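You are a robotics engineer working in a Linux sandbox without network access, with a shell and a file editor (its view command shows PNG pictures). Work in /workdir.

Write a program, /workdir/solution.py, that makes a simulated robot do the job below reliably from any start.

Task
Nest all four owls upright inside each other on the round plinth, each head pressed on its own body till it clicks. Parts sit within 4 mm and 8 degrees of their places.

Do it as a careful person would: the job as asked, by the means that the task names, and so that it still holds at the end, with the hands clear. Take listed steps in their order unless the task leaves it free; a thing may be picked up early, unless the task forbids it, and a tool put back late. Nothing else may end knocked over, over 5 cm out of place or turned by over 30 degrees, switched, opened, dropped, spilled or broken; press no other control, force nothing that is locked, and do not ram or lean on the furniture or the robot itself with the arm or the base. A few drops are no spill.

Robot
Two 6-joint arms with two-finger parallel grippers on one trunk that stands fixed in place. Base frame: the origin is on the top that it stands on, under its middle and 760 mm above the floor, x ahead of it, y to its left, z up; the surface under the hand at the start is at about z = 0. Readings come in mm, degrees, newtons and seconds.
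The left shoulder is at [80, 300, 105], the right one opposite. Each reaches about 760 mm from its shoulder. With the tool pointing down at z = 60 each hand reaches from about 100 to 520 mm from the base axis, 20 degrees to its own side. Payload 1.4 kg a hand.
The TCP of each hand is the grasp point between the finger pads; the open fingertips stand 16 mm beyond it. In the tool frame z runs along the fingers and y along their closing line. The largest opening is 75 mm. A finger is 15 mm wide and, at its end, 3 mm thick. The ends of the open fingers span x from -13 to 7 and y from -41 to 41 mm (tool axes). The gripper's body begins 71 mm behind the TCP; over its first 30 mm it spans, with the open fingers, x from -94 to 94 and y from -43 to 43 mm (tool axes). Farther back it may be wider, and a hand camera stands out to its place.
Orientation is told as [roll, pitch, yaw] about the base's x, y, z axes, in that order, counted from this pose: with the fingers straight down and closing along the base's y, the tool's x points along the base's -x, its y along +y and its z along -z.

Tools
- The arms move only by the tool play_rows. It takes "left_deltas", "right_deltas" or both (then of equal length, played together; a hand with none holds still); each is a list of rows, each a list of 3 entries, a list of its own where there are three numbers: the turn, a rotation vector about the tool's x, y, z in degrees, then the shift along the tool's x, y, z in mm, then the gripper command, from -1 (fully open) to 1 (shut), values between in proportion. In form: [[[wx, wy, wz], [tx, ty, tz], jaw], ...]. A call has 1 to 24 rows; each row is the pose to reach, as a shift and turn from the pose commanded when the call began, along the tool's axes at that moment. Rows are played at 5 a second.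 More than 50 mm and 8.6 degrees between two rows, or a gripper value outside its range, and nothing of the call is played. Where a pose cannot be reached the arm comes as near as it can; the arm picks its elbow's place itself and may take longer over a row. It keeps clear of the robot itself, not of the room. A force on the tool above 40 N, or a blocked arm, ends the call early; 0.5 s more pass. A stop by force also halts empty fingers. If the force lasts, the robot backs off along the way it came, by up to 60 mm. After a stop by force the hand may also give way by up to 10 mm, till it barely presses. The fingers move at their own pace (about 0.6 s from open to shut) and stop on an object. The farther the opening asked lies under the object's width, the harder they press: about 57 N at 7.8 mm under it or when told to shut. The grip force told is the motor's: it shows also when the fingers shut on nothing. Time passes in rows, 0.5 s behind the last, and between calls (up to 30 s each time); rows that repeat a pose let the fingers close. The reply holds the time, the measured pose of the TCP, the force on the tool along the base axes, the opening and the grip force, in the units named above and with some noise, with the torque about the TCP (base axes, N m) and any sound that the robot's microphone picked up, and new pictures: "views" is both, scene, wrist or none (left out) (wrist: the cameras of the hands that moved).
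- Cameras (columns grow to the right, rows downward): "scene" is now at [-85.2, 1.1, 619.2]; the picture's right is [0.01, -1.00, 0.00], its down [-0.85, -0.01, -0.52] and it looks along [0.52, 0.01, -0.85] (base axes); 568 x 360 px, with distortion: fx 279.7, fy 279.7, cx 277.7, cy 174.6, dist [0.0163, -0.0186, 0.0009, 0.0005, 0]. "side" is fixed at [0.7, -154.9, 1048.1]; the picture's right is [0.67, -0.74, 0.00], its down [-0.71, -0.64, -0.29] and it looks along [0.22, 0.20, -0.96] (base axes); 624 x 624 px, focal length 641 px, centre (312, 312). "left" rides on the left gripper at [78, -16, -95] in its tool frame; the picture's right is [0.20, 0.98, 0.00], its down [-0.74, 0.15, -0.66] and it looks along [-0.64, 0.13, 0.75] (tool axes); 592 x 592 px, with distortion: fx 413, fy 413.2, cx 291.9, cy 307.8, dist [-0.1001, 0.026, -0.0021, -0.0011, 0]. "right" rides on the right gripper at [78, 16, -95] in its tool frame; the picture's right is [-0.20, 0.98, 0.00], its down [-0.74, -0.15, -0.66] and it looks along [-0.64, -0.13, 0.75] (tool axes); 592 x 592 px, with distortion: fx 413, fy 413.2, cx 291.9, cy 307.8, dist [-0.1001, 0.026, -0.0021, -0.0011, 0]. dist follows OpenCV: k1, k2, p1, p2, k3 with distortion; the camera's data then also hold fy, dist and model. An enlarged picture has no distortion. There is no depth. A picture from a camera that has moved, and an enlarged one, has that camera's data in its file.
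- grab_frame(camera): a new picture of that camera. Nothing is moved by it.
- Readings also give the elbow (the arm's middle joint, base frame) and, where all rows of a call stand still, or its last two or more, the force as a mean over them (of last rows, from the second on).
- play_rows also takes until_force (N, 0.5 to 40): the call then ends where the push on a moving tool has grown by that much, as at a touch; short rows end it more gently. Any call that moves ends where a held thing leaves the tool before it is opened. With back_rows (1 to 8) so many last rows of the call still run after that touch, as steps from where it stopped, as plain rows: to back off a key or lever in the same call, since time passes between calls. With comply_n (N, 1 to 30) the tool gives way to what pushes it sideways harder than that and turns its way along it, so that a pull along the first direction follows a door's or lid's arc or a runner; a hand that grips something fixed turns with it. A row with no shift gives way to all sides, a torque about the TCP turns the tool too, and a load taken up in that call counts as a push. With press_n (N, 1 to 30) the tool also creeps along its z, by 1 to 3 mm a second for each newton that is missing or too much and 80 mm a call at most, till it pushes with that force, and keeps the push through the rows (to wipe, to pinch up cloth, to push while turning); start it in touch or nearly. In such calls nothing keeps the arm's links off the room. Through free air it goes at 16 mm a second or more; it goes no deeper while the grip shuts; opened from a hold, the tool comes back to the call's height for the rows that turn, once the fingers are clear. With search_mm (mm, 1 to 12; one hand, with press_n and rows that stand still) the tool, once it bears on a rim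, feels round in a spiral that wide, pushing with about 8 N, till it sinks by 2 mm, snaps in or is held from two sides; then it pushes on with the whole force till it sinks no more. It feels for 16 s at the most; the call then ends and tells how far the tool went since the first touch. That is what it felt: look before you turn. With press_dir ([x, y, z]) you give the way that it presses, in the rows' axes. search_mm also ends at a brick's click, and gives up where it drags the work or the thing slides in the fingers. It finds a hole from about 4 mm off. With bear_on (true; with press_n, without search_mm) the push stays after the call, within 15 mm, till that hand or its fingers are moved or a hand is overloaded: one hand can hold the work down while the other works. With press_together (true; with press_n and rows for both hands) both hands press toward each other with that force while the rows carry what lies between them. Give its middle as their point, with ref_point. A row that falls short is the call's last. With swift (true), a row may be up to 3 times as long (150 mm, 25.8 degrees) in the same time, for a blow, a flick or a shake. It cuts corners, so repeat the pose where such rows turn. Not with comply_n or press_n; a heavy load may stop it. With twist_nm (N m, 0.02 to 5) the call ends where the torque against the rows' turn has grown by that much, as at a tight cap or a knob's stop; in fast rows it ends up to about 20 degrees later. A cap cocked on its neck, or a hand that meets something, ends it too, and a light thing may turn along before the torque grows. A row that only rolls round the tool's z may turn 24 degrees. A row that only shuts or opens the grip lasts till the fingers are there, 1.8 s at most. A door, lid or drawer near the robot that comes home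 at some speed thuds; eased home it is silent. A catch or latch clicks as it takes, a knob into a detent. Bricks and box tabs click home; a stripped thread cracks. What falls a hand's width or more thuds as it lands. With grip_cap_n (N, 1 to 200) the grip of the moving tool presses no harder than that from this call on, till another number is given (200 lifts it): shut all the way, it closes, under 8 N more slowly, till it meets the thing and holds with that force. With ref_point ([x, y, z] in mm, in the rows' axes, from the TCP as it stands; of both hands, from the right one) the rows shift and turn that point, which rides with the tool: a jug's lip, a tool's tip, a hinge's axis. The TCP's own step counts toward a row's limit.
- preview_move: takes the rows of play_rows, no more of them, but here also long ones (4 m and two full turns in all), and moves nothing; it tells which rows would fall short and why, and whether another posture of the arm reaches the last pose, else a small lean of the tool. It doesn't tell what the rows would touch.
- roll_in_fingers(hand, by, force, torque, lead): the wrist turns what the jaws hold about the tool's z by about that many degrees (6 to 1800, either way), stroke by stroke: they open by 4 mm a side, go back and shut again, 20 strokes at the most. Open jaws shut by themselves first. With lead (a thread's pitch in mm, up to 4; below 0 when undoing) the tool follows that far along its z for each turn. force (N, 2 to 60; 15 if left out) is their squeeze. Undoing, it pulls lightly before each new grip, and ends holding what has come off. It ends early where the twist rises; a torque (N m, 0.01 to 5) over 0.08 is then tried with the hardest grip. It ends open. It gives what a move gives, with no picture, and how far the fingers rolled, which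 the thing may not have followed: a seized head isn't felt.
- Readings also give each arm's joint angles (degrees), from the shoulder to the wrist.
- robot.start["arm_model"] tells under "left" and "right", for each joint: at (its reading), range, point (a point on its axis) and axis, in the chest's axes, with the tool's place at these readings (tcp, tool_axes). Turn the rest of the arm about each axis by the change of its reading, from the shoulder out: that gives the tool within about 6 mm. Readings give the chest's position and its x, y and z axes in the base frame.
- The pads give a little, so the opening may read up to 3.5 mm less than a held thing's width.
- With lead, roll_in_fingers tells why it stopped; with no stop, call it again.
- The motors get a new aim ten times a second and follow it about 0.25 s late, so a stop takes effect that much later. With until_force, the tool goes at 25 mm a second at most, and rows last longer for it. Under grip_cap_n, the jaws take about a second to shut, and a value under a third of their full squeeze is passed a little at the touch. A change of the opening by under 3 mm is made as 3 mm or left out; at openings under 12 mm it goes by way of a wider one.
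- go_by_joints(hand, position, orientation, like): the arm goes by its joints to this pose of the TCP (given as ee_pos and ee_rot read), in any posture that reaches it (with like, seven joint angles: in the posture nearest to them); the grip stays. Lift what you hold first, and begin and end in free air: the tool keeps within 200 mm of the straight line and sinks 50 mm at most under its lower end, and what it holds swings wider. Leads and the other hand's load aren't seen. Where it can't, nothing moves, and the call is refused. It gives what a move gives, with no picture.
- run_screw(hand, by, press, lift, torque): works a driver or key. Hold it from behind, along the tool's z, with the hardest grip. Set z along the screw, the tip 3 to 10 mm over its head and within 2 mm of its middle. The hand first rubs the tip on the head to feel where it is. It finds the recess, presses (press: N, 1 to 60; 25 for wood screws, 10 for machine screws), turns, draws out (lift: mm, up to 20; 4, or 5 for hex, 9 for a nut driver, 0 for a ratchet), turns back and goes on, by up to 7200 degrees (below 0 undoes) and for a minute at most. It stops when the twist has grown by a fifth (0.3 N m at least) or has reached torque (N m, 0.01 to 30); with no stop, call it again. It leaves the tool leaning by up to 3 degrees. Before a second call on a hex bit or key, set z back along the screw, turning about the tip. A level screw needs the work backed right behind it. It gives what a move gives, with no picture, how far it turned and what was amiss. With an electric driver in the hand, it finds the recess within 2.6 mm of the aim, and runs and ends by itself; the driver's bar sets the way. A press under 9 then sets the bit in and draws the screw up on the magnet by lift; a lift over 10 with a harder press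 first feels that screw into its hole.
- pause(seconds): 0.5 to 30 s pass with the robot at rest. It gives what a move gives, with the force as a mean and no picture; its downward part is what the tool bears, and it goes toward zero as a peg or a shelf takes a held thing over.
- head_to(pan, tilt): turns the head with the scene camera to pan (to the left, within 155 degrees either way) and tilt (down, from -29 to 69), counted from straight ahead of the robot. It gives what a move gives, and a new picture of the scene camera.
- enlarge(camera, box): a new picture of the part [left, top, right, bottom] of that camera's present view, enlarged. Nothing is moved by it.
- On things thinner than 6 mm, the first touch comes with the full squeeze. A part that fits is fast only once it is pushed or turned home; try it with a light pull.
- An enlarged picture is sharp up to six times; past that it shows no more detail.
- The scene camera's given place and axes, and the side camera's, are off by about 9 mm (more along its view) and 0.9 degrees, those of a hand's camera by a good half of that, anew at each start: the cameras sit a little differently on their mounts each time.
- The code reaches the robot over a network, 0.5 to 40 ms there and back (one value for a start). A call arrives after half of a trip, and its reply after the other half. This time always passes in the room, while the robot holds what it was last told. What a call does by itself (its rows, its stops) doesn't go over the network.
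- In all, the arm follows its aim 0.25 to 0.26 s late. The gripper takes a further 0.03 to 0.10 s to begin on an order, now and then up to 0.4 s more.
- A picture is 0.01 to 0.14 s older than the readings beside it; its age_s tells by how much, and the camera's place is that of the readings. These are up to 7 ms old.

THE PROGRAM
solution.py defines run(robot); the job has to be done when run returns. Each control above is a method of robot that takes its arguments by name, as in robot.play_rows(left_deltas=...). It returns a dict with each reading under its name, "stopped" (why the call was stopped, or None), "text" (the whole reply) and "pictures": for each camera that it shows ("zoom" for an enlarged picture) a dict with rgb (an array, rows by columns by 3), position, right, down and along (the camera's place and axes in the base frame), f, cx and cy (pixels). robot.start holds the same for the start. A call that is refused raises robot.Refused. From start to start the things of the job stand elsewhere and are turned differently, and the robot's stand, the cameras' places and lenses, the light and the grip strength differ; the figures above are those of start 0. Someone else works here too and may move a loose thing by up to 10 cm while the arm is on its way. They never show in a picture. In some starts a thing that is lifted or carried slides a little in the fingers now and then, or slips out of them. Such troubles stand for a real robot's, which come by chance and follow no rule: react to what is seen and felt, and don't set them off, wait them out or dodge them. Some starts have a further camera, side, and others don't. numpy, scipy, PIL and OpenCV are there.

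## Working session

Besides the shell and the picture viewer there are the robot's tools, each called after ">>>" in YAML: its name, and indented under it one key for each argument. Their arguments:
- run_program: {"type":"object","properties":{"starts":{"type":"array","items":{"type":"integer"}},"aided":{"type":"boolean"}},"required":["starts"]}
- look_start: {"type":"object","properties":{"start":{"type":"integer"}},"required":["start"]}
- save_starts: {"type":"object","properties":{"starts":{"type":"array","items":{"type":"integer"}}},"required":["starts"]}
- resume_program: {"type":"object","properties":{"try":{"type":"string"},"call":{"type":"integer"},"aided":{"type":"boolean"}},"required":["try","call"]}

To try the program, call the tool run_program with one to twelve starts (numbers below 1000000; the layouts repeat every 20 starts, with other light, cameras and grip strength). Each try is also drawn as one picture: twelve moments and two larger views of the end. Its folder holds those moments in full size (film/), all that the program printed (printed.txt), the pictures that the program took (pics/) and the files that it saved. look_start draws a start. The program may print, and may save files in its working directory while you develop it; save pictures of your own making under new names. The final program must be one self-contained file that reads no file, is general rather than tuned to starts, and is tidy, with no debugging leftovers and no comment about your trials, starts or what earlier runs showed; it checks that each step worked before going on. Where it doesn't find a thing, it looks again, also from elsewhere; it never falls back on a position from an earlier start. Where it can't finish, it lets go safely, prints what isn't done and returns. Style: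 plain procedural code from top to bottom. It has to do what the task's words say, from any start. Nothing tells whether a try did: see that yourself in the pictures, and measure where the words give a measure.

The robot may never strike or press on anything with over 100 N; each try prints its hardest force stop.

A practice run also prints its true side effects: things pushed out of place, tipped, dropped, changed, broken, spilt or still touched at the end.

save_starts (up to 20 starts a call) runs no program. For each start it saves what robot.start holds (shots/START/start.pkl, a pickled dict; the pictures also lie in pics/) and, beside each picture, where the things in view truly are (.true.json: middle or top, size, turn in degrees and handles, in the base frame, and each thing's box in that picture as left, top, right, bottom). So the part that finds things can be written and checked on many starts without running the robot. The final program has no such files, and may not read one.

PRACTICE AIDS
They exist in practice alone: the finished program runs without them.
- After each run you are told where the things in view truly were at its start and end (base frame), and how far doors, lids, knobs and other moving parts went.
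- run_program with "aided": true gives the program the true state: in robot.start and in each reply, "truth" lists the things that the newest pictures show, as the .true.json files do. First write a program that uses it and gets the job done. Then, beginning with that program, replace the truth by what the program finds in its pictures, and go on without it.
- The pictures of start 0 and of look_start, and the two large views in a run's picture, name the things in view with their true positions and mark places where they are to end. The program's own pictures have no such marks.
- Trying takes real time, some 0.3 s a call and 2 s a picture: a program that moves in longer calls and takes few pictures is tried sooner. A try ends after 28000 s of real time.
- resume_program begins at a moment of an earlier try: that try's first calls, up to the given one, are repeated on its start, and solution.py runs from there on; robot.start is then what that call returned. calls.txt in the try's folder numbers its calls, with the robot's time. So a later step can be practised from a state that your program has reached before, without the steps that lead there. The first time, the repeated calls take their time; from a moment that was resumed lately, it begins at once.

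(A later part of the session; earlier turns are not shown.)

```bash
cd /workdir/dev; cat p4_plan.py
```

```text
# ---------------------------------------------------------------- choosing grips

PINCH = np.array([1.0, 0.0, 12.0])          # where the fingers hold a part, in the tool's axes
FINGERTIP = np.array([5.0, 0.0, 16.0])      # where the shut fingers press
PALM = np.array([[x, y, -60] for x in np.linspace(-104, 15, 8) for y in np.linspace(-48, 48, 7)]
                + [[x, y, -63] for x in (-70, -44, -15, 15) for y in (-76, 76)]
                + [[x, y, z] for x, z in ((-100, -100), (30, -125), (66, -100), (89, -84), (106, -106), (88, -130))
                   for y in np.linspace(-40, 40, 5)])
LEANS = [sign * lean for lean in (4, 12, 18, 26, 34, 44, 52, 57, 64, 76, 90, 104, 116, 123, 130, 138, 150, 162, 174)
         for sign in (1, -1)]
HEADINGS = heading_of(ROUND[::4])


def outward(hand, point):
    return unit((point - ARM_BASE * mirror_of(hand)) * [1, 1, 0])


def held_as(part, lean, level):
    """The part in the tool's axes, pinched at a level; held upright, the tool leans forward by lean."""
    axis = -np.array([np.sin(np.radians(lean)), 0, np.cos(np.radians(lean))])
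    return posed(part, PINCH - [0, 0, 3 * (60 < abs(lean) < 120)] - axis * (level - part.height / 2), axis)


def nests_from(part, lean):
    return 0 < lean <= part.steepest


def hold_for(part, lean):
    """A hold for nesting is high up on the part, any other in the middle of its straight wall."""
    middle = part.grip - 4 if part.kind == 'head' else part.height / 2 + (2 if part.kind == 'body' else 1)
    return held_as(part, lean, part.grip if nests_from(part, lean) else middle)


def pinch_of(held):
    return held.centre + held.axis * dot(PINCH - held.centre, held.axis)


def tool_for(thing, held, closing):
    """The poses of the tool that have the held part where the thing is, with the fingers closing along closing."""
    def frame(axis, hint):
        first, second = np.broadcast_arrays(axis, unit(square_to(hint, axis)))
        return np.stack([first, second, np.cross(first, second)], -1)
    axes = frame(thing.axis, closing) @ frame(held.axis, np.array([0, 1.0, 0])).T
    position = thing.centre - axes @ held.centre
    return position, np.broadcast_to(axes, position.shape + (3,))


def at_foot(part, foot, axis):
    return posed(part, foot + axis * part.height / 2, axis)


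def finger_points(width):
    return np.array([[x, side * (width / 2 + out), z] for side in (-1, 1)
                     for z, back, thick in ((16, -5, 3), (2, -17, 5), (-12, -29, 7), (-30, -42, 12), (-50, -45, 20))
                     for x in np.linspace(back, 7, 3) for out in (0, thick)])


def open_width(part):
    return min(75, 2 * part.radius + 22)


def raised(hand, angles, height):
    """The angles with the shoulder alone turned back till the tool is higher by height."""
    angles = angles.copy()
    for _ in range(4):
        angles[1] += height / 4 / min(jacobian(hand, angles, PINCH)[2, 1], -2)
    return angles


def above(hand, tool, height):
    """Angles for the tool lifted along its fingers' faces, or as near to that as the arm can come."""
    way = unit(square_to(UP, tool[1][:, 1]))
    for straight in np.linspace(height, 0, 5):
        lifted = tool[0] + way * min(straight, 45) + UP * max(straight - 45, 0), tool[1]
        angles = joint_angles(hand, *lifted)
        if leeway(angles) > 3 and own_room(hand, lifted) > 12 or straight == 0 and leeway(angles) > 0:
            return raised(hand, angles, height - straight)
    raise Trouble('a pose is out of reach')


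def top_of(cell):
    """The height of what stands on the plinth."""
    return max(part.seat + part.height for part in [PLINTH] + cell.in_nest)


def hover(cell, hand, tool):
    """Angles from which the hand's camera sees all of a thing that the tool is to take.

    A tool that leans far forward has to stand back for that, or else more upright.
    """
    height, lean = max(85, top_of(cell) + 10), max(-tool[1][2, 0], 0)
    back = min(height * lean, 70) * unit(square_to(tool[1][:, 0], UP))
    upright = turn_of(swing(tool[1][:, 2], -UP)) * (lean > 0.5)
    options = [(tool[0] + far * back, turn(share * upright) @ tool[1]) for far, share in ((1, 0), (0.5, 0.3), (0, 0.6))]
    return above(hand, next((option for option in options if strain(hand, option) < 8), tool), height)


def own_room(hand, tool):
    """Roughly how far a hand and its camera stay from their own upper arm, the trunk and the parked other arm."""
    angles = np.radians(joint_angles(hand, *tool))[..., None, :]
    out, shares = heading_of(angles[..., 0]), np.linspace(0, 1, 12)[:, None]
    upper_arm = ARM_BASE + 20 * out + shares * UPPER_ARM * (out * np.sin(angles[..., 1:2]) + UP * np.cos(angles[..., 1:2]))
    rest = np.vstack([ARM_BASE - shares * 100 * UP, shares * 300 * UP, [70, 300, 20] + shares * 100 * UP,
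                      [77, 310, 105] + shares * [-97, -56, 239]])
    rooms = []
    for middle, radius in (([75, 17, -118], 69), ([-30, 0, -70], 98)):
        point = ((tool[0] + tool[1] @ (middle * mirror_of(hand))) * mirror_of(hand))[..., None, :]
        rooms += [length(robot - point).min(-1) - radius for robot in (upper_arm, rest)]
    return np.nan_to_num(np.min(rooms, axis=0), nan=-999)


def distance_to(points, thing):
    along = (points - thing.centre) @ thing.axis
    aside = length(square_to(points - thing.centre, thing.axis)) - thing.part.radius
    beyond = np.abs(along) - thing.part.height / 2
    return (np.hypot(np.maximum(aside, 0), np.maximum(beyond, 0)) + np.minimum(np.maximum(aside, beyond), 0)).min(-1)


def shortfall(room, least, ample, pace):
    """A cost that begins where room gets less than ample, and is infinite under the least."""
    return np.where(room < least, np.inf, (np.maximum(ample - room, 0) / pace) ** 2)


def strain(hand, tool):
    """How near postures are to the joints' limits and to the robot itself."""
    return shortfall(leeway(joint_angles(hand, *tool)), 3, 18, 5) + shortfall(own_room(hand, tool), -8, 28, 10)


def wrist_points(hand, position, axes):
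    """Points under the wrist's motor, which stands out ahead of the arm."""
    angles = np.radians(joint_angles(hand, position, axes))[:, None]
    out, pitch = heading_of(angles[..., 0]) * mirror_of(hand), angles[..., 1:4].sum(-1, keepdims=True) - np.pi
    ahead, aside = np.array([[far, wide] for far in (0, 50, 100) for wide in (-35, 35)]).T[..., None]
    middle = (position + axes @ [-44, 0, -166] - 35 * UP)[:, None]
    return middle + ahead * (out * np.cos(pitch) - UP * np.sin(pitch)) + aside * np.cross(UP, out)


def effort(cell, hand, tools, width, obstacles, floor):
    """How awkward poses are: strained, twisted, or close to other things. Infinite for those that can't be had."""
    cost = strain(hand, tools)
    can = cost < np.inf
    position, axes = tools[0][can], tools[1][can]
    angles = joint_angles(hand, position, axes)
    fingers, palm = (position[:, None] + shape @ axes.transpose(0, 2, 1) for shape in (finger_points(width), PALM))
    room = np.full(len(position), 99.0)
    for thing in obstacles:
        near = length(position - thing.centre) < 210
        room[near] = np.min([room[near], distance_to(fingers[near], thing), distance_to(palm[near], thing) - 4], axis=0)
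    over_ground = (palm[..., 2] - 8 * (ground_behind(cell, palm * [1, 1, 0]) != BARE)).min(-1)
    points = np.concatenate([fingers, palm, wrist_points(hand, position, axes)], 1)
    kinds = np.minimum(ground_behind(cell, points), ground_behind(cell, points * [1, 1, 0]))
    in_clutter = np.select([kinds == CLUTTER, kinds == NEAR_CLUTTER], [1, 0.4])
    cost[can] += ((angles[:, 5] / 50) ** 2 + ((angles[:, 4] - 90) / 25) ** 2 + shortfall(room, -2, 14, 4)
                  + shortfall(over_ground, 2, 12, 4) + shortfall(fingers[..., 2].min(-1), floor, floor, 1)
                  + np.minimum(0.7 * dot(in_clutter, np.clip((130 - points[..., 2]) / 80, 0, 1)), 25))
    return cost


def taking_effort(cell, hand, thing, held, closing, floor):
    obstacles = cell.obstacles + [cell.plinth] + nest_solids(cell)
    return effort(cell, hand, tool_for(thing, held, closing), open_width(held.part), obstacles, floor)


def grip_effort(cell, hand, thing, held, closings):
    """The effort to take the thing as it lies, the more so in a way that has failed before."""
    cost = taking_effort(cell, hand, thing, held, closings, min(surface_of(thing)[:, 2].min(), 8) + 1)
    axes = tool_for(thing, held, closings)[1]
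    for other, failed in cell.tried:
        cost += (other == hand) * (1 + 5 * (np.sum(axes * failed, (1, 2)) > 1 + 2 * np.cos(np.radians(18))))
    return cost - SIDE[hand] * thing.centre[1] / 300


def release_level(held):
    """How high the foot is when the part is let go: on its seat, or as deep as the fingers can follow it."""
    part = held.part
    if part is LARGE_BODY:
        return part.seat + 0.5
    fingers = ((finger_points(2 * part.radius) - point_of(held, 0)) @ held.axis).min()
    return max(part.seat + (3 if part.kind == 'head' else 0), LARGE_BODY.seat + LARGE_BODY.height + 2.5 - fingers)


def nesting_pose(cell, held, closing):
    return tool_for(at_foot(held.part, point_of(cell.plinth, release_level(held)), UP), held, closing)


def nesting_effort(cell, hand, held):
    """The effort to put the held part into the nest, for each of the headings that the fingers may close along."""
    position, axes = nesting_pose(cell, held, HEADINGS)
    backed = position + 25 * unit(square_to(axes[..., 0], UP)), axes
    return (effort(cell, hand, (position, axes), 2 * held.part.radius + 8, cell.obstacles, 1)
            + np.minimum(strain(hand, backed), 20) / 2)


def free_places(cell, thing):
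    """A few bare spots of the table between the thing and the plinth, with the drawback of each."""
    spots = np.array([[x, y, 0.0] for x in range(140, 421, 20) for y in range(-400, 401, 20)])
    spots = spots[np.all([length((spots - ARM_BASE * mirror_of(hand))[:, :2]) > 180 for hand in SIDE], axis=0)]
    around = ground_behind(cell, spots[:, None, None] + np.array([8, 25, 45, 90, 140])[:, None, None] * HEADINGS)
    room = np.min([length((spots - other.centre)[:, :2]) - other.part.radius for other in cell.obstacles + [cell.plinth]], 0)
    dark = np.mean(around[:, :3] != BARE, (1, 2))
    drawbacks = (4 * dark + 40 * dark * (1 - dark) + 20 * np.mean(around == CLUTTER, (1, 2)) + shortfall(room, 45, 85, 14)
                 + (length(spots - thing.centre) + length(spots - cell.plinth.centre)) / 120)
    chosen = []
    for k in np.argsort(drawbacks):
        if len(chosen) < 8 and all(length(spots[k] - spots[other]) > 55 for other in chosen):
            chosen.append(k)
    return spots[chosen], drawbacks[chosen] - drawbacks.min()


def stopovers(cell, hand, part, lean, places):
    """A hold at each place, with the part upright (0), upside down (1) or lying (2), at each heading.

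    Returns the efforts to take it up so and to put it down so, and the tool's poses for the latter.
    Where the hand can't lean far enough the part comes down tilted, and settles by itself.
    """
    held, found = hold_for(part, lean), []
    level = dot(pinch_of(held) - point_of(held, 0), held.axis)
    for axis, closing, height, pinch, square in (
            (UP, HEADINGS, part.height / 2, level, 0),
            (-UP, HEADINGS, part.height / 2, part.height - level, 180 * np.sign(lean)),
            (HEADINGS, np.sign(lean) * np.cross(UP, HEADINGS), part.radius, part.radius, 90 * np.sign(lean))):
        rest = posed(part, places[:, None] + height * UP, axis)
        possible = square + np.clip(lean - square, -28.5 - 0.45 * pinch, 43.5 + 0.36 * pinch)
        tilted = abs(lean - possible)
        put = held_as(part, possible, level)
        taking = putting = np.full((len(places), len(HEADINGS)), np.inf)
        if tilted < (27 if square == 0 and part.kind != 'baby' else 14):
            taking = putting = taking_effort(cell, hand, rest, put, closing, -1)
            if tilted > 0:
                taking = taking_effort(cell, hand, rest, held, closing, 0)
        found.append((taking, putting + (tilted / 8) ** 2 + (16 if square else 8), *tool_for(rest, put, closing)))
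    return [np.stack(column) for column in zip(*found)]


def holds_of(cell, thing, direct):
    """Each hold, with the effort to take the thing so and the effort of each way to go on from there to the nest.

    The first ways lead straight into the nest, the others over one or more stopovers.
    """
    part, holds = thing.part, []
    for hand in SIDE:
        for lean in (lean for lean in LEANS if nests_from(part, lean) or not direct):
            held = hold_for(part, lean)
            end_on = 4 * (part.kind != 'body' and -70 < lean < -20)
            onward = nesting_effort(cell, hand, held) + ((lean - 18) / 16) ** 2 + (0 if nests_from(part, lean) else np.inf)
            holds.append(SimpleNamespace(hand=hand, lean=lean, held=held, end_on=end_on, onward=onward,
                                         taking=grip_effort(cell, hand, thing, held, spokes_of(thing.axis)[::4]) + end_on,
                                         ends=nesting_pose(cell, held, HEADINGS)))
    if direct:
        return holds
    places, drawbacks = free_places(cell, thing)
    taking, putting, positions, axes = (np.stack(column) for column in
                                        zip(*(stopovers(cell, hold.hand, part, hold.lean, places) for hold in holds)))
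    to_nest = np.array([hold.onward.min() for hold in holds])
    for _ in range(3):
        from_rest = (taking + (to_nest + [hold.end_on for hold in holds])[:, None, None, None]).min(0)
        from_rest[:2] = from_rest[:2].min(-1, keepdims=True)
        ways = (putting + from_rest + drawbacks[:, None]).reshape(len(holds), -1)
        to_nest = np.minimum(to_nest, ways.min(1))
    for k, hold in enumerate(holds):
        hold.onward = np.append(hold.onward, ways[k])
        hold.ends = np.vstack([hold.ends[0], positions[k].reshape(-1, 3)]), np.vstack([hold.ends[1], axes[k].reshape(-1, 3, 3)])
    return holds


def can_come_down(cell, hand, tool, margin):
    """Whether the arm can come down to a pose, and to within margin of it on all sides."""
    beside = joint_angles(hand, tool[0] + margin * np.vstack([HEADINGS[::6], -0.5 * UP]), tool[1])
    return (leeway(beside).min() > 1
            and can_pass(cell, hand, [np.array([beside[0, 0], 0, 80, 75, 90, beside[0, 5]]), hover(cell, hand, tool),
                                      above(hand, tool, 40), *beside]))


def first_possible(cell, thing, holds, limit, margin):
    """The least awkward grip under a limit that the arm can truly take and put down."""
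    known = {}
    for _ in range(60):
        hold = min(holds, key=lambda hold: hold.taking.min() + hold.onward.min())
        way, end = np.argmin(hold.taking), np.argmin(hold.onward)
        if not hold.taking[way] + hold.onward[end] < limit:
            break
        closing, putting = spokes_of(thing.axis)[4 * way], (hold.ends[0][end], hold.ends[1][end])
        if (id(hold), way) not in known and not can_come_down(cell, hold.hand, tool_for(thing, hold.held, closing), margin):
            hold.taking[way] = np.inf
            continue
        known[id(hold), way] = True
        if can_come_down(cell, hold.hand, putting, margin):
            trace('grip', hold.hand, 'cost %.1f + %.1f' % (hold.taking[way], hold.onward[end]), 'lean', hold.lean, 'q', joint_angles(hold.hand, *tool_for(thing, hold.held, closing)).round(), joint_angles(hold.hand, *putting).round(), 'stopover' * int(end >= len(HEADINGS)), moved(hold.held, *putting).centre, moved(hold.held, *putting).axis)  #D
            return SimpleNamespace(hand=hold.hand, held=hold.held, closing=closing, effort=hold.taking[way], margin=margin,
                                   stopover=putting if end >= len(HEADINGS) else None)
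        hold.onward[end] = np.inf
    return None


def choose_grip(cell, thing):
    """A grip that goes straight into the nest if that is easy, else the best of any kind."""
    for direct, limit, margin in ((True, 12, 7), (False, np.inf, 7), (False, np.inf, 2)):
        grip = first_possible(cell, thing, holds_of(cell, thing, direct), limit, margin)
        if grip:
            return grip
    raise Trouble('no grip reaches the ' + thing.part.name)
```

```bash
cd /workdir/dev; sed -n 1,330p p5_job.py
```

```text
# ---------------------------------------------------------------- taking and putting down

GRIP_FORCE, PRESS_FORCE = 30, 32
PARKED = np.array([-30.0, -25, 80, 70, 90, 0])


def route(hand, first, last, pace):
    """A path by the joints, with no part of the hand sagging on the way below where it starts or ends."""
    def lowest(at):
        position, axes = tool_pose(hand, at)
        return position[2] + np.array([(PALM @ axes[2]).min(), FINGERTIP @ axes[2]])

    least = np.minimum(np.minimum(lowest(first), lowest(last)), 140)
    stages = [first] + [raised(hand, at, max(0, *(least - lowest(at)))) for at in joint_path(hand, first, last, pace - 3)]
    return [at for a, b in zip(stages, stages[1:]) for at in joint_path(hand, a, b, pace)]


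def travel(cell, hand, angles, pace=40):
    """Go there directly or, where the hand would meet the robot, with the arm unfolded on the way."""
    first, last = (np.array([at[0], 0, 80, 75, 90, at[5]]) for at in (cell.aim[hand], angles))
    for stops in ([], [last], [first], [first, last]):
        stops = [cell.aim[hand], *stops, angles]
        path = [at for a, b in zip(stops, stops[1:]) for at in route(hand, a, b, pace)]
        if can_pass(cell, hand, path):
            play(cell, hand, path)
            if length(pose(cell, hand)[0] - tool_pose(hand, angles)[0]) > 16:
                raise Trouble('something is in the way of the %s hand' % hand)
            return
    raise Trouble('the %s hand has no way there' % hand)


def lift(cell, hand, height):
    """Take the hand up to a height, by the first way that is free."""
    now, (position, axes) = cell.aim[hand], tool_pose(hand, cell.aim[hand])
    rise = height - position[2]
    goals = [joint_angles(hand, position + rise * (UP + share * outward(hand, position)), axes) for share in (0, 0.5)]
    for goal in goals + [raised(hand, now, rise)]:
        if rise > 5 and leeway(goal) > 1 and can_pass(cell, hand, joint_path(hand, now, goal)):
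            return go_joints(cell, hand, goal, pace=25)


def park(cell, hand):
    """Take the hand up and back to where it hides nothing. This also renews what the arm was last told."""
    if hand in cell.parked:
        return
    lift(cell, hand, 110)
    if cell.aim[hand][0] < 15:
        lift(cell, hand, 270)
    travel(cell, hand, PARKED)
    position, axes = tool_pose(hand, PARKED)
    orientation = Rotation.from_matrix(axes @ POINTING_DOWN).as_euler('xyz', degrees=True)
    cell.read = cell.robot.go_by_joints(hand=hand, position=position.tolist(), orientation=orientation.tolist(),
                                        like=np.insert(PARKED, 2, 0).tolist())
    cell.parked.add(hand)


def use(cell, hand):
    for other in SIDE:
        if other != hand:
            park(cell, other)
    cell.parked.discard(hand)


def find_again(cell, hand, thing):
    """The thing as the hand's camera sees it, wherever in its view it has got to."""
    view = look(cell, hand, [thing.centre], 0.6 * thing.part.height + 45)
    seen = likeliest(view, search(view, thing, 35, 30))
    if in_sight(view, project(view, surface_of(seen))).mean() < 0.9:      # part of an outline tells no tilt
        kept = fit(view, posed(thing.part, seen.centre, thing.axis), (8, 5, 5, 3, 3, 2, 2, 1.2, 1), freedom=3)
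        seen = kept if kept.match > seen.match - 0.25 else seen
    if merit(seen) < 0.7:
        seen = max(seen, recognise(view, thing.part, thing.centre, 35), key=merit)
    trace_seen(view, 'again', seen)  #D
    if seen.match < 0.6:
        view = clear_of_nest(cell, look(cell, hand))
        seen = max([seen] + [recognise(view, thing.part, point, 30) for point in patches(view, thing.part.colour)], key=merit)
        trace_seen(view, 'again wide', seen)  #D
    shift = length(seen.centre - thing.centre)
    as_expected = shift < 25 and angle(seen.axis, thing.axis) < 15      # then half of it may be hidden
    if seen.match < (0.35 if as_expected else 0.5) or shift > 140:
        raise Trouble('the %s is not where it was' % thing.part.name)
    return seen


def follow(cell, hand, thing):
    """The thing once more, from close by. A dome that is seen end on doesn't tell its tilt."""
    view = look(cell, hand, [thing.centre], 0.6 * thing.part.height + 18)
    end_on = thing.part.kind != 'body' and angle(thing.axis, view.position - thing.centre) < 25
    seen = fit(view, thing, freedom=3 if end_on else 5)
    if seen.match < (0.45 if end_on else 0.7):
        seen = best_of([seen, locate(view, thing, 15, 30)])
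    trace_seen(view, 'follow', seen)  #D
    if seen.match < 0.35:
        raise Trouble('the %s is not where it was' % thing.part.name)
    return seen


def holds(cell, hand, part):
    """Whether the fingers, told to shut, stand at the part's width."""
    return abs(opening(cell, hand) - 2 * part.radius + 1.5) < 5


def approach(cell, thing):
    """Bring the open hand over the thing. Returns the grip and the thing as that hand sees it."""
    grip = choose_grip(cell, thing)
    for _ in range(6):
        hand = grip.hand
        use(cell, hand)
        cell.width[hand] = open_width(thing.part)
        tool = tool_for(thing, grip.held, grip.closing)
        cell.tried.append((hand, tool[1]))
        travel(cell, hand, hover(cell, hand, tool))
        seen = find_again(cell, hand, thing)
        cell.tried.pop()
        shift, tilt = seen.centre - thing.centre, angle(seen.axis, thing.axis)
        if length(shift) < 42:
            correct_head(cell, shift)
        thing = seen
        if (tilt > 20 or grip_effort(cell, hand, thing, grip.held, grip.closing[None])[0] > grip.effort + 8
                or not can_come_down(cell, hand, tool_for(thing, grip.held, grip.closing), grip.margin / 2)):
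            grip = choose_grip(cell, thing)
        elif length(shift) < 25:
            return grip, thing
    raise Trouble('the %s keeps showing elsewhere' % thing.part.name)


def take(cell, thing):
    """Pick the thing up. Returns the grip, with the part as it truly sits in the fingers."""
    grip, thing = approach(cell, thing)
    hand, part, pinch = grip.hand, thing.part, pinch_of(grip.held)
    tool = tool_for(thing, grip.held, grip.closing)
    cell.tried.append((hand, tool[1]))
    travel(cell, hand, above(hand, tool, 42), pace=20)
    seen = follow(cell, hand, thing)
    if length(seen.centre - thing.centre) > 18:
        raise Trouble('the %s has moved' % part.name)
    tool = tool_for(seen, grip.held, grip.closing)
    for height in (30, 7):
        settle(cell, hand, *tool_pose(hand, above(hand, tool, height)), within=3)
    thing = follow(cell, hand, seen)
    target = thing.centre + thing.axis * dot(pinch - grip.held.centre, grip.held.axis)
    if length(target - tool[0] - tool[1] @ pinch) > 12:
        raise Trouble('the %s has moved' % part.name)
    miss = steer(cell, hand, pinch, target, 0.8)
    trace('pinch miss', miss)  #D
    if length(miss) > 4:
        raise Trouble('the fingers do not get round the ' + part.name)
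    held = relative(thing, *pose(cell, hand))
    cell.holding = SimpleNamespace(hand=hand, part=part, taken_at=joints(cell, hand))
    set_fingers(cell, hand, 0, grip_cap_n=GRIP_FORCE)
    if not holds(cell, hand, part):
        raise Trouble('the fingers did not close on the ' + part.name)
    tool = pose(cell, hand)
    play(cell, hand, [angles for low, high in ((0, 20), (20, 45), (45, carrying_level(cell)))
                      for angles in joint_path(hand, above(hand, tool, low), above(hand, tool, high), 20)])
    grip.held = relative(follow(cell, hand, moved(held, *pose(cell, hand))), *pose(cell, hand))
    trace('held', grip.held.centre, grip.held.axis, 'open', opening(cell, hand))  #D
    if not holds(cell, hand, part) or abs(grip.held.centre[1]) > 9:
        raise Trouble('the %s did not come along' % part.name)
    return grip


def carrying_level(cell):
    """How high a part has to be to pass over the nest and the other parts."""
    return max(top_of(cell) + 28, 88)


def let_down(cell, hand, angles, flatten=False):
    """Put the held part on the table, which is thought to bear it at these angles, and let go.

    To flatten is to press it down in a loose grip first: a head that is let go at a slant rolls onto its crown.
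    """
    tool = tool_pose(hand, angles)
    travel(cell, hand, above(hand, tool, carrying_level(cell)), pace=30)
    go_joints(cell, hand, above(hand, tool, 45), pace=18)
    for height in (30, 18, *range(13, -26, -5)):
        go_joints(cell, hand, above(hand, tool, height))
        if pose(cell, hand)[0][2] - tool_pose(hand, cell.aim[hand])[0][2] > 8 or blocked(cell, hand):
            break
    trace('down at', pose(cell, hand)[0] - tool[0], cell.read[hand + '_wrist_force'])  #D
    if pose(cell, hand)[0][2] > tool[0][2] + 25:
        raise Trouble('something is in the way of the %s hand' % hand)
    if flatten:
        set_fingers(cell, hand, 0, grip_cap_n=3)
        play(cell, hand, [above(hand, tool, height - 6)] * 3)
    let_go(cell, hand, 9)
    tool = pose(cell, hand)
    for height in (20, 50):
        go_joints(cell, hand, above(hand, tool, height), pace=15)


def let_go(cell, hand, gap):
    ease(cell, hand)
    set_fingers(cell, hand, min(75, max(opening(cell, hand), 2 * cell.holding.part.radius) + gap))
    cell.holding = None


def stop_over(cell, grip):
    """Put the part down the way that makes its next grip possible."""
    position, axes = grip.stopover
    put = moved(grip.held, position, axes)
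    let_down(cell, grip.hand, reach_for(grip.hand, position - surface_of(put)[:, 2].min() * UP, axes),
             put.part.kind == 'head' and 70 < angle(put.axis, UP) < 110)


# ---------------------------------------------------------------- nesting

def bodies_round(cell, part, base):
    """The nested bodies that take a part in, each where it was last seen to stand in its play."""
    bodies = [nested(body, base) for body in cell.in_nest if body.kind == 'body' and body.radius > part.radius]
    return [posed(body.part, body.centre + cell.play.get(body.part.name, 0), body.axis) for body in bodies]


def find_base(cell, view, base, slack, newest=None):
    """The plinth, or the large body past the newest part that stands out of it."""
    newest = newest or (cell.in_nest or [PLINTH])[-1]

    def refit(guess):
        points = surface_of(nested(newest, guess))
        points = points[(points - point_of(guess, guess.part.height - 5)) @ guess.axis > 0]
        return fit(behind(view, points) if newest.kind in ('head', 'baby') else view, guess)

    if newest is LARGE_HEAD:
        owl = fit(view, nested(LARGE_OWL, base))
        if owl.match < 0.75:
            owl = best_of([owl, search(view, nested(LARGE_OWL, base), slack + 8)])
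        if owl.match > 0.65 and angle(owl.axis, UP) < 14:
            return nested(base.part, owl)
    seen = refit(base)
    if seen.match < (0.75 if slack > 10 else 0.6):
        seen = best_of([seen, refit(search(view, base, slack + 8))])
    if seen.match < (0.8 if slack > 10 else 0.6):
        tilted = [posed(seen.part, seen.centre, seen.axis + 0.1 * spoke) for spoke in spokes_of(seen.axis)[::16]]
        seen = best_of([seen] + [refit(guess) for guess in tilted])
    if seen.match < np.interp(slack, [9, 25, 70], [0.35, 0.5, 0.65]) or angle(seen.axis, UP) > 15:
        trace_seen(view, 'lost base', seen)  #D
        raise NestLost('the %s is not where it was' % base.part.name)
    return seen


def sight_nest(cell, hand, held, base, slack):
    """One picture of the carried part and the nest: the part in the tool's axes, and the nest."""
    carried = moved(held, *pose(cell, hand))
    view = look(cell, hand, [carried.centre, base.centre], slack + (52 if base.part is PLINTH else 42))
    base = find_base(cell, behind(view, surface_of(carried)), base, slack)
    view.bodies = bodies_round(cell, held.part, base)
    seen = fit(view, carried)
    if seen.match < 0.6:
        seen = best_of([seen, locate(view, carried, 10, 30)])
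    if (point_of(carried, 0) - point_of(base, base.part.height)) @ base.axis < -3:
        kept = fit(view, carried, (1,), freedom=0)
        seen = kept if kept.match > seen.match - 0.2 else seen
    if seen.match < 0.35 or not holds(cell, hand, held.part):
        trace_seen(view, 'lost part', seen)  #D
        raise Trouble('the %s is no longer in the fingers' % held.part.name)
    trace_nest(view, seen, base)  #D
    return relative(seen, *pose(cell, hand)), base


def way_to(cell, hand, point, base, level, offset):
    """From a point of the tool to the nest's axis at a level. The nest stands upright, which corrects the readings."""
    position, axes = pose(cell, hand)
    here = position + axes @ point
    return here, swing(base.axis, UP) @ (point_of(base, level - base.part.seat) + offset - here)


def host_offset(cell, part):
    """How far the body that takes the part stands off the large body's axis."""
    bodies = [body for body in cell.in_nest if body.kind == 'body']
    host = next((body for body in bodies if body.colour == part.colour), bodies[-1] if bodies else PLINTH)
    return cell.play.get(host.name, np.zeros(3))


def come_over_nest(cell, hand, held, closing):
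    """Carry the part to where the nest shows past it. Returns the first sight of both."""
    base = nested(PLINTH if held.part is LARGE_BODY else LARGE_BODY, cell.plinth)
    position, axes = nesting_pose(cell, held, closing)
    safe = carrying_level(cell)
    go_joints(cell, hand, raised(hand, cell.aim[hand], max(0, safe - point_of(moved(held, *pose(cell, hand)), 0)[2])))
    for back in (40 if base.part is PLINTH else 25, 65, 0):
        over = position + back * unit(square_to(axes[:, 0], UP)), axes
        if leeway(joint_angles(hand, *over)) < 1 or not can_pass(cell, hand, [above(hand, over, safe - release_level(held))]):
            continue
        travel(cell, hand, above(hand, over, safe - release_level(held)), pace=30)
        for slack in (30, 70):
            try:
                held, base = sight_nest(cell, hand, held, base, slack)
            except NestLost:
                continue
            correct_head(cell, nested(PLINTH, base).centre - cell.plinth.centre)
            return held, base
    raise NestLost('the plinth is not where it was')


def put_in(cell, grip):
    """Lower the held part into its place under the eye of the hand's camera, and let go."""
    hand, part = grip.hand, grip.held.part
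    efforts = nesting_effort(cell, hand, grip.held)
    closing = next((HEADINGS[k] for k in np.argsort(efforts)[:8] if efforts[k] < np.inf
                    and can_come_down(cell, hand, nesting_pose(cell, grip.held, HEADINGS[k]), grip.margin / 2)), None)
    if closing is None:
        raise Trouble('the %s sits badly in the fingers' % part.name)
    offset, top = host_offset(cell, part), top_of(cell)
    held, base = come_over_nest(cell, hand, grip.held, closing)
    for _ in range(3):
        for height in (26, 14, 14, 14):
            here, way = way_to(cell, hand, point_of(held, 0), base, release_level(held), offset)
            goal = reach_for(hand, *tool_for(at_foot(part, here + way, base.axis), held, closing))
            go_joints(cell, hand, raised(hand, goal, top + height - release_level(held)), pace=15)
            before = held, base
            held, base = sight_nest(cell, hand, held, base, 9)
            if max(angle(before[0].axis, held.axis), angle(before[1].axis, base.axis)) < 2:
                break
        held, base, done = lower_in(cell, hand, held, base, offset)
        if done:
            let_go(cell, hand, 5 if part.radius < 20 else 9)      # fingers opened wider could wedge in the large body
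            go_joints(cell, hand, raised(hand, joints(cell, hand), 45), pace=12)
            return
        go_joints(cell, hand, raised(hand, joints(cell, hand), 35), pace=10)
        held, base = sight_nest(cell, hand, held, base, 9)
    raise Trouble('the %s does not go in' % part.name)


def lower_in(cell, hand, held, base, offset):
    """Go down in stages, centring the foot before each. Returns the last sight and whether the part is down."""
    part, last = held.part, release_level(held)
    rim = base.part.seat + base.part.height
    levels = [level for level in (top_of(cell) - 4, rim + 9) if level > rim + 8 and part.kind == 'head'] + [rim + 3]
    levels += [last + 8] * int(last + 8 < rim - 4)
    for level in levels + [last]:
```

```bash
cd /workdir/dev; sed -n 330,600p p5_job.py; cat p9_debug.py build.sh
```

```text
    for level in levels + [last]:
        for _ in range(1 if level == last else 4):
            here, way = way_to(cell, hand, point_of(held, 0), base, level, offset)
            miss = steer(cell, hand, point_of(held, 0), here + way, 0.5, 4 if level == last else 10)
            trace('steer to', level, 'by', way, 'miss', miss)  #D
            held, base = sight_nest(cell, hand, held, base, 4)
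            way = way_to(cell, hand, point_of(held, 0), base, level, offset)[1]
            if np.linalg.norm(way[:2]) < (0.8 if part.kind == 'head' or part is LARGE_BODY else 1.5):
                break
        tilt = angle(moved(held, *pose(cell, hand)).axis, base.axis)
        if np.linalg.norm(way[:2]) > 3.5 or way[2] < -5 or tilt > 7 + 0.25 * (level - last):
            return held, base, False
    return held, base, True


def facing_pose(hand, point, spot):
    """The most upright pose, as joint angles, that has a spot given in the tool's axes at a point."""
    poses = []
    for lean in range(11, 45, 3):
        for roll in (0, -40, 40, -80, 80):
            closing = turn(UP * np.radians(roll)) @ np.cross(UP, outward(hand, point))
            axes = tool_for(posed(PLINTH, point, UP), held_as(PLINTH, lean, 0), closing)[1]
            angles = joint_angles(hand, point - axes @ spot, axes)
            if leeway(angles) > 6 and own_room(hand, (point - axes @ spot, axes)) > 20:
                poses.append((lean + abs(roll) / 4, angles))
    if not poses:
        raise Trouble('the nest is out of reach')
    return min(poses, key=lambda pair: pair[0])[1]


def face_nest(cell, hand, part, slack):
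    """Go to where the hand's camera looks into the nest. Returns its view and what the part is to stand in."""
    level = max(top_of(cell), part.seat + part.height)
    distance = level + 15
    spot = np.array([45 - 0.35 * distance, 0, distance])
    travel(cell, hand, facing_pose(hand, point_of(cell.plinth, 50), spot), pace=25)
    view = look(cell, hand, [point_of(cell.plinth, 5), point_of(cell.plinth, level)], slack + 37)
    if part is LARGE_BODY:
        body = search(view, nested(part, cell.plinth), slack, 30)
        base = find_base(cell, behind(view, surface_of(body)) if body.match > 0.4 else view, cell.plinth, slack)
    else:
        base = find_base(cell, view, nested(LARGE_BODY, cell.plinth), slack, part)
    if abs(point_of(base, -base.part.seat)[2]) > 25:
        raise NestLost('the %s is not at the height of the plinth' % base.part.name)
    correct_head(cell, nested(PLINTH, base).centre - cell.plinth.centre)
    return view, base


def inspect(cell, hand, part):
    """Look into the nest. Returns what bears the part, the part as it shows there, and whether it is in its place."""
    use(cell, hand)
    try:
        view, base = face_nest(cell, hand, part, 25)
    except NestLost:
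        face_nest(cell, hand, part, 70)
        view, base = face_nest(cell, hand, part, 25)
    if part is LARGE_BODY:
        seen = search(view, nested(part, base), 25, 30)
    else:
        view = behind(view, surface_of(base)) if part is LARGE_HEAD else view
        view.bodies = bodies_round(cell, part, base)
        seen = fit(view, nested(part, base), (4, 3, 3, 2, 2, 1.2, 1), 2 if part.kind == 'body' else 3)
        if part.kind == 'head':
            tilted = fit(view, seen)
            seen = tilted if tilted.match > seen.match + 0.1 else seen
    seated = in_place(seen, base)
    trace_nest(view, seen, base, 'inspect seated %d' % seated)  #D
    if not seated and part is not LARGE_BODY:
        seen = best_of([seen, locate(view, nested(part, base), 35, 90)])
        seated = in_place(seen, base)
        trace_nest(view, seen, base, 'loose seated %d' % seated)  #D
    if seated and part.kind != 'head':
        view = behind(view, surface_of(seen)[surface_of(seen)[:, 2] > seen.centre[2] + 5]) if part.kind == 'baby' else view
        view.bodies = [base]
        for body in (body for body in ORDER[1:3] if body in cell.in_nest + [part]):
            ring = fit(view, nested(body, base), (3, 3, 2, 2, 1.2, 1), 2)
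            if ring.match > 0.5:
                cell.play[body.name] = ring.centre - nested(body, base).centre
            trace('   play', body.name, ring.centre - nested(body, base).centre, ring.match)  #D
    return base, seen, seated


def in_place(seen, base):
    part, off = seen.part, seen.centre - nested(seen.part, base).centre
    return (seen.match > 0.5 and np.linalg.norm(square_to(off, base.axis)) < (2.5 if part is LARGE_BODY else 5)
            and abs(off @ base.axis) < (8 if part.kind == 'head' else 4) and angle(seen.axis, base.axis) < 8)


def press(cell, hand, head, base):
    """Press the head down with the shut fingertips, harder and harder, till it clicks."""
    part = head.part
    crown = point_of(head, part.height - 0.9 * part.radius) + base.axis * 0.9 * part.radius
    offset = crown - point_of(base, part.seat + part.height - base.part.seat)
    set_fingers(cell, hand, 0, grip_cap_n=GRIP_FORCE)
    for height in (22, 9):
        here, way = way_to(cell, hand, FINGERTIP, base, part.seat + part.height, offset)
        go_joints(cell, hand, raised(hand, facing_pose(hand, here + way, FINGERTIP), height), pace=15)
        view = look(cell, hand, [base.centre, here + way], 42)
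        base = find_base(cell, view, base, 4, part)
        trace_seen(view, 'base', base)  #D
    here, way = way_to(cell, hand, FINGERTIP, base, part.seat + part.height + 2.5, offset)
    miss = steer(cell, hand, FINGERTIP, here + way, 0.8)
    trace('tip miss', miss)  #D
    lower_by_shoulder(cell, hand, FINGERTIP, 2 - miss[2])
    start = joints(cell, hand)
    lead = np.degrees(np.degrees(-jacobian(hand, start, FINGERTIP)[2]) / STIFFNESS)
    for force in range(5, PRESS_FORCE + 1, 3):
        heard = cell.clicked
        go_joints(cell, hand, start + lead * force + STICKS * [0, 1, 1, 0, 0, 0], pace=10)
        slip = pose(cell, hand)[0] - tool_pose(hand, start)[0]
        trace('press', force, cell.read[hand + '_wrist_force'], 'slip', slip, 'CLICK' * cell.clicked)  #D
        if heard or np.linalg.norm(slip[:2]) > 9:
            break
    trace_seen(look(cell, hand, [head.centre], 60), 'pressed', head, quiet=True)  #D
    go_joints(cell, hand, start, pace=10)
    go_joints(cell, hand, raised(hand, start, 35), pace=12)


# ---------------------------------------------------------------- the job

def lookout(heading, roll):
    """Joint angles that hold a hand high over the table."""
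    return np.array([heading, -15, 95, 86, 90, roll], float)


def check_camera(cell, hand):
    """Where the fingers have not shown clearly, measure the hand's camera again over other ground."""
    for heading, roll in ((45, 0), (45, 60), (10, -60)):
        if cell.cameras[hand].match < 0.8:
            use(cell, hand)
            travel(cell, hand, lookout(heading, roll))
            picture = cell.robot.grab_frame(camera=hand)['pictures'][hand]
            cell.cameras[hand] = best_of([cell.cameras[hand], mounted_camera(cell, hand, picture)])


def find_loose(cell, part, misses):
    """Look for the part on the table with the head. After a miss, also to the sides and with the other cameras;
    after two, a poorer likeness will do."""
    widely, least = misses > 0, 0.62 if misses < 2 else 0.45
    for hand in SIDE:
        park(cell, hand)
    looks = [('scene', 25), ('scene', -25)] * widely + [('scene', 0)]
    for name, pan in looks + [('side', 0)] * (widely and 'side' in cell.robot.start['pictures']):
        reply = cell.robot.head_to(pan=pan, tilt=58) if name == 'scene' else cell.robot.grab_frame(camera=name)
        cell.cameras[name] = make_view(reply['pictures'][name], table_colour(reply['pictures'][name]))
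        cell.cameras[name].position += cell.head_error * (name == 'scene')
        thing = survey(cell, part, name, least)
        if thing:
            return thing
    for hand in SIDE if widely else ():
        use(cell, hand)
        for heading, roll in ((0, 90), (35, 90), (70, 90), (35, 0), (35, -90), (0, -90)):
            travel(cell, hand, lookout(heading, roll))
            thing = survey(cell, part, hand, least)
            if thing:
                return thing
    return None


def recover(cell):
    """Put back what is still held, and clear the hands."""
    for attempt in range(3):
        try:
            if cell.holding:
                hand, taken_at = cell.holding.hand, cell.holding.taken_at
                lifted = pose(cell, hand)[0][2] > tool_pose(hand, taken_at)[0][2] + 5
                if lifted and holds(cell, hand, cell.holding.part) and attempt == 0:
                    lift(cell, hand, carrying_level(cell) + 30)
                    let_down(cell, hand, taken_at)
                else:
                    let_go(cell, hand, 5)
            for hand in SIDE:
                park(cell, hand)
            return
        except cell.faults as trouble:
            print('while clearing the hands: %s' % trouble)


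def make_sure(cell, part, swap):
    """Inspect the part in the nest, and press it home if it is a head, with the nearer hand or else the other.

    Returns whether it is done, and where it shows.
    """
    busy = [hand for hand in SIDE if hand not in cell.parked and SIDE[hand] * cell.plinth.centre[1] > -35]
    hand = busy[0] if busy else 'left' if (cell.plinth.centre[1] > 0) != swap else 'right'
    base, seen, seated = inspect(cell, hand, part)
    for _ in range(3):
        if part.kind == 'head' and seated and not cell.clicked:
            press(cell, hand, seen, base)
            base, seen, seated = inspect(cell, hand, part)
    if part.kind == 'head' and seated and not cell.clicked:
        raise Trouble('it has not clicked')
    return seated or part.kind == 'head' and cell.clicked, seen if seen.match > 0.5 else None


def nest_part(cell, part):
    """Bring one part into its place, looking anew after each thing that goes wrong. Returns whether it is there."""
    thing, put, swap, misses = None, False, False, 0
    cell.clicked, cell.tried = False, []
    for _ in range(16):
        try:
            if thing is None and (cell.nest_lost or not put):
                thing = find_loose(cell, part, misses)
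                misses += 1
            if thing:
                misses = 0
                grip, thing, put = take(cell, thing), None, False
                if grip.stopover:
                    stop_over(cell, grip)
                    cell.tried.pop()
                    continue
                put_in(cell, grip)
                put = True
            if cell.plinth is None:
                raise NestLost('the plinth is not to be seen')
            done, thing = make_sure(cell, part, swap)
            if done:
                return True
            put = False
            print('%s: it is not in its place' % part.name)
        except cell.faults as trouble:
            print('%s: %s' % (part.name, trouble))
            trace('TROUBLE', trouble, *([] if isinstance(trouble, Trouble) else [__import__('traceback').format_exc().replace('\n', ' ')]))  #D
            cell.nest_lost |= isinstance(trouble, NestLost)
            thing, swap = None, put and not swap
            recover(cell)
        if misses > 2:
            break
    return False


def run(robot):
    cell = begin(robot)
    for hand in SIDE:
        try:
            check_camera(cell, hand)
        except cell.faults as trouble:
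            print('while measuring the %s camera: %s' % (hand, trouble))
    for part in ORDER:
        trace('=====', part.name, cell.read['clock'])  #D
        if not nest_part(cell, part):
            break
        cell.in_nest.append(part)
    recover(cell)
    left = [part.name for part in ORDER if part not in cell.in_nest]
    print('Not done: ' + ', '.join(left) if left else 'All four owls are nested, and each head has clicked.')




import pickle
np.set_printoptions(precision=2, suppress=True, linewidth=200)
DBG = SimpleNamespace(calls=[], seen=[], n=0, keys=None, truth={}, draw=True)
def fmt(x):
    if isinstance(x, np.ndarray): return '[' + ' '.join(('%.2f' if np.abs(x).max() <= 1.001 else '%.1f') % v for v in x.ravel()) + ']'
    if isinstance(x, float): return '%.2f' % x
    if isinstance(x, tuple): return ' '.join(map(fmt, x))
    return str(x)
def trace(*a):
    with open('trace.txt', 'a') as f: f.write('%d ' % DBG.n + ' '.join(map(fmt, a)) + '\n')
def overlay(view, tag, things):
    DBG.seen.append((DBG.n, tag, {k: getattr(view, k) for k in ('position', 'axes', 'focal', 'middle', 'table')}, [(t.part.name, t.centre, t.axis, t.match) for t in things]))
    if not DBG.draw: return
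    if getattr(DBG, 'at', None) != DBG.n: DBG.img = np.ascontiguousarray(np.clip(view.rgb, 0, 255).astype(np.uint8)); DBG.at = DBG.n
    img = DBG.img
    for t in things:
        if t.match < 0.3: continue
        p, n, k = edges_of(view, t); s = scale_at(view, t.centre)
        m, c = seek_edges(view, t.part.colour, p, n, k, 1, s)
        for q, ok, vis in zip(project(view, p), (np.abs(m) < max(0.3, 0.9 / s)) & (c > 0.5), unhidden(view, p)):
            if vis: cv2.circle(img, (int(q[0] * 4), int(q[1] * 4)), 4, (0, 255, 255) if ok else (255, 0, 255), -1, cv2.LINE_AA, 2)
    cv2.putText(img, '%d %s' % (DBG.n, tag[:22]), (4, 22), 0, 0.7, (255, 255, 255), 2)
    cv2.imwrite('v%03d.jpg' % DBG.n, img[..., ::-1])
def tilt_of(t): return '%.0f' % angle(t.axis, UP)
def trace_seen(view, tag, t, quiet=False):
    overlay(view, tag, [t])
    if not quiet or t.match > 0.4: trace('  ', tag, t.part.name, t.centre, t.axis, 'm', t.match)
def trace_nest(view, t, base, tag='nest'):
    overlay(view, tag, [t, base]); off = point_of(t, 0) - point_of(base, -base.part.seat)
    trace('  ', tag, 'foot %.1f' % (off @ base.axis), 'off', square_to(off, base.axis)[:2], 'tilt %.1f' % angle(t.axis, base.axis), 'm', t.match, base.match, 'base', base.centre, base.axis[:2])
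def trace_things(things):
    for t in things:
        true = DBG.truth.get(t.part.name)
        trace('  thing', t.part.name, t.centre.round(), 'tilt', tilt_of(t), 'm', t.match, *(['true', true['centre'], true['tilt']] if true else []))
class Logged:
    def __init__(s, robot): s.robot = robot; s.start = robot.start; s.Refused = robot.Refused; DBG.keys = set(robot.start); DBG.calls.append(('start', {}, s.strip(robot.start)))
    def strip(s, r): return {**{k: v for k, v in r.items() if k != 'pictures'}, 'pictures': {c: {k: v for k, v in p.items() if k != 'rgb'} for c, p in r.get('pictures', {}).items()}}
    def __getattr__(s, name):
        def call(**k):
            DBG.n += 1
            try: r = getattr(s.robot, name)(**k)
            except s.Refused as e: DBG.calls.append((name, k, str(e))); trace('REFUSED', name, e); raise
            DBG.calls.append((name, k, s.strip(r)))
            for t in r.get('truth', []): DBG.truth[t['name'].replace('owl ', '').replace(' owl', '')] = t
            if 'clock' in r:
                odd = [l for l in r['text'].split('\n') if l.split(':')[0] not in DBG.keys and 'joints allow' not in l and 'mean force' not in l and 'stops so far' not in l and 'picture' not in l.lower() and l.strip()]
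                if odd and name == 'play_rows': trace('TEXT', str(odd)[:300])
            return r
        return call
real_run = run
def run(robot):
    try: real_run(Logged(robot))
    finally: pickle.dump((DBG.calls, DBG.seen), open('log.pkl', 'wb'))
#!/bin/bash
cd /workdir/dev
if [ "$1" = final ]; then cat p1_see.py p2_arm.py p3_look.py p4_plan.py p5_job.py | grep -v '#D$' > ../solution.py
else cat p1_see.py p2_arm.py p3_look.py p4_plan.py p5_job.py p9_debug.py $1 > ../solution.py; fi
python -c "import ast;ast.parse(open('/workdir/solution.py').read())"
```

```bash
cd /workdir; ls runs/029_start37 runs/029_start37/pics | head -60; cat runs/029_start37/printed.txt | tail -30; cat runs/029_start37/trace.txt | head -50
```

```text
runs/029_start37:
calls.txt
film
film.png
log.pkl
pics
printed.txt
solution.py
trace.txt
v015.jpg
v019.jpg
v023.jpg
v027.jpg
v031.jpg
v032.jpg
v033.jpg

runs/029_start37/pics:
000_left.json
000_left.png
000_right.json
000_right.png
000_scene.json
000_scene.png
000_side.json
000_side.png
009_right.json
009_right.png
014_scene.json
014_scene.png
015_zoom.json
015_zoom.png
016_zoom.json
016_zoom.png
017_zoom.json
017_zoom.png
018_scene.json
018_scene.png
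019_zoom.json
019_zoom.png
020_zoom.json
020_zoom.png
021_zoom.json
021_zoom.png
022_scene.json
022_scene.png
023_zoom.json
023_zoom.png
024_zoom.json
024_zoom.png
025_zoom.json
025_zoom.png
026_scene.json
026_scene.png
027_zoom.json
027_zoom.png
028_zoom.json
028_zoom.png
029_zoom.json
029_zoom.png
  File "solution.py", line 1874, in run
    try: real_run(Logged(robot))
         ~~~~~~~~^^^^^^^^^^^^^^^
  File "solution.py", line 1813, in run
    if not nest_part(cell, part):
           ~~~~~~~~~^^^^^^^^^^^^
  File "solution.py", line 1779, in nest_part
    grip, thing, put = take(cell, thing), None, False
                       ~~~~^^^^^^^^^^^^^
  File "solution.py", line 1372, in take
    grip, thing = approach(cell, thing)
                  ~~~~~~~~^^^^^^^^^^^^^
  File "solution.py", line 1348, in approach
    grip = choose_grip(cell, thing)
  File "solution.py", line 1238, in choose_grip
    grip = first_possible(cell, thing, holds_of(cell, thing, direct), limit, margin)
                                       ~~~~~~~~^^^^^^^^^^^^^^^^^^^^^
  File "solution.py", line 1185, in holds_of
    onward = nesting_effort(cell, hand, held) + ((lean - 18) / 16) ** 2 + (0 if nests_from(part, lean) else np.inf)
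             ~~~~~~~~~~~~~~^^^^^^^^^^^^^^^^^^
  File "solution.py", line 1130, in nesting_effort
    return (effort(cell, hand, (position, axes), 2 * held.part.radius + 8, cell.obstacles, 1)
            ~~~~~~^^^^^^^^^^^^^^^^^^^^^^^^^^^^^^^^^^^^^^^^^^^^^^^^^^^^^^^^^^^^^^^^^^^^^^^^^^^
  File "solution.py", line 1089, in effort
    over_ground = (palm[..., 2] - 8 * (ground_behind(cell, palm * [1, 1, 0]) != BARE)).min(-1)
                                       ~~~~~~~~~~~~~^^^^^^^^^^^^^^^^^^^^^^^^
  File "solution.py", line 897, in ground_behind
    pixels = np.clip(project(cell.cameras['scene'], points), 0, np.array(cell.ground.shape[::-1]) - 1).astype(int)
                                                                         ^^^^^^^^^^^^^^^^^
AttributeError: 'NoneType' object has no attribute 'shape'
0 camera left [-9.1 -1.3 9.1] 0.89
0 camera right [2.1 -0.6 1.3] 0.80
8 camera right [2.2 -0.6 0.9] 0.95
8 ===== large body 7.50
15 TROUBLE the plinth is not to be seen
31    spot far 1.00 paper 0 plinth [247.6 50.3 9.6] [-0.01 0.01 1.00] m 0.98
31    spot far 1.00 paper 0 plinth [247.3 50.3 10.4] [-0.00 0.01 1.00] m 0.98
33    spot far 1.00 paper 0 large body [306.7 -247.9 40.0] [0.00 -0.38 0.92] m 0.89
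33    lead 0.35
33   thing large body [309.0 -250.0 34.0] tilt 22 m 0.89 true [311.0, -239.0, 30.0] 23
33   thing plinth [248.0 50.0 9.0] tilt 0 m 0.00 true [250.0, 60.0, 9.0] 0
```

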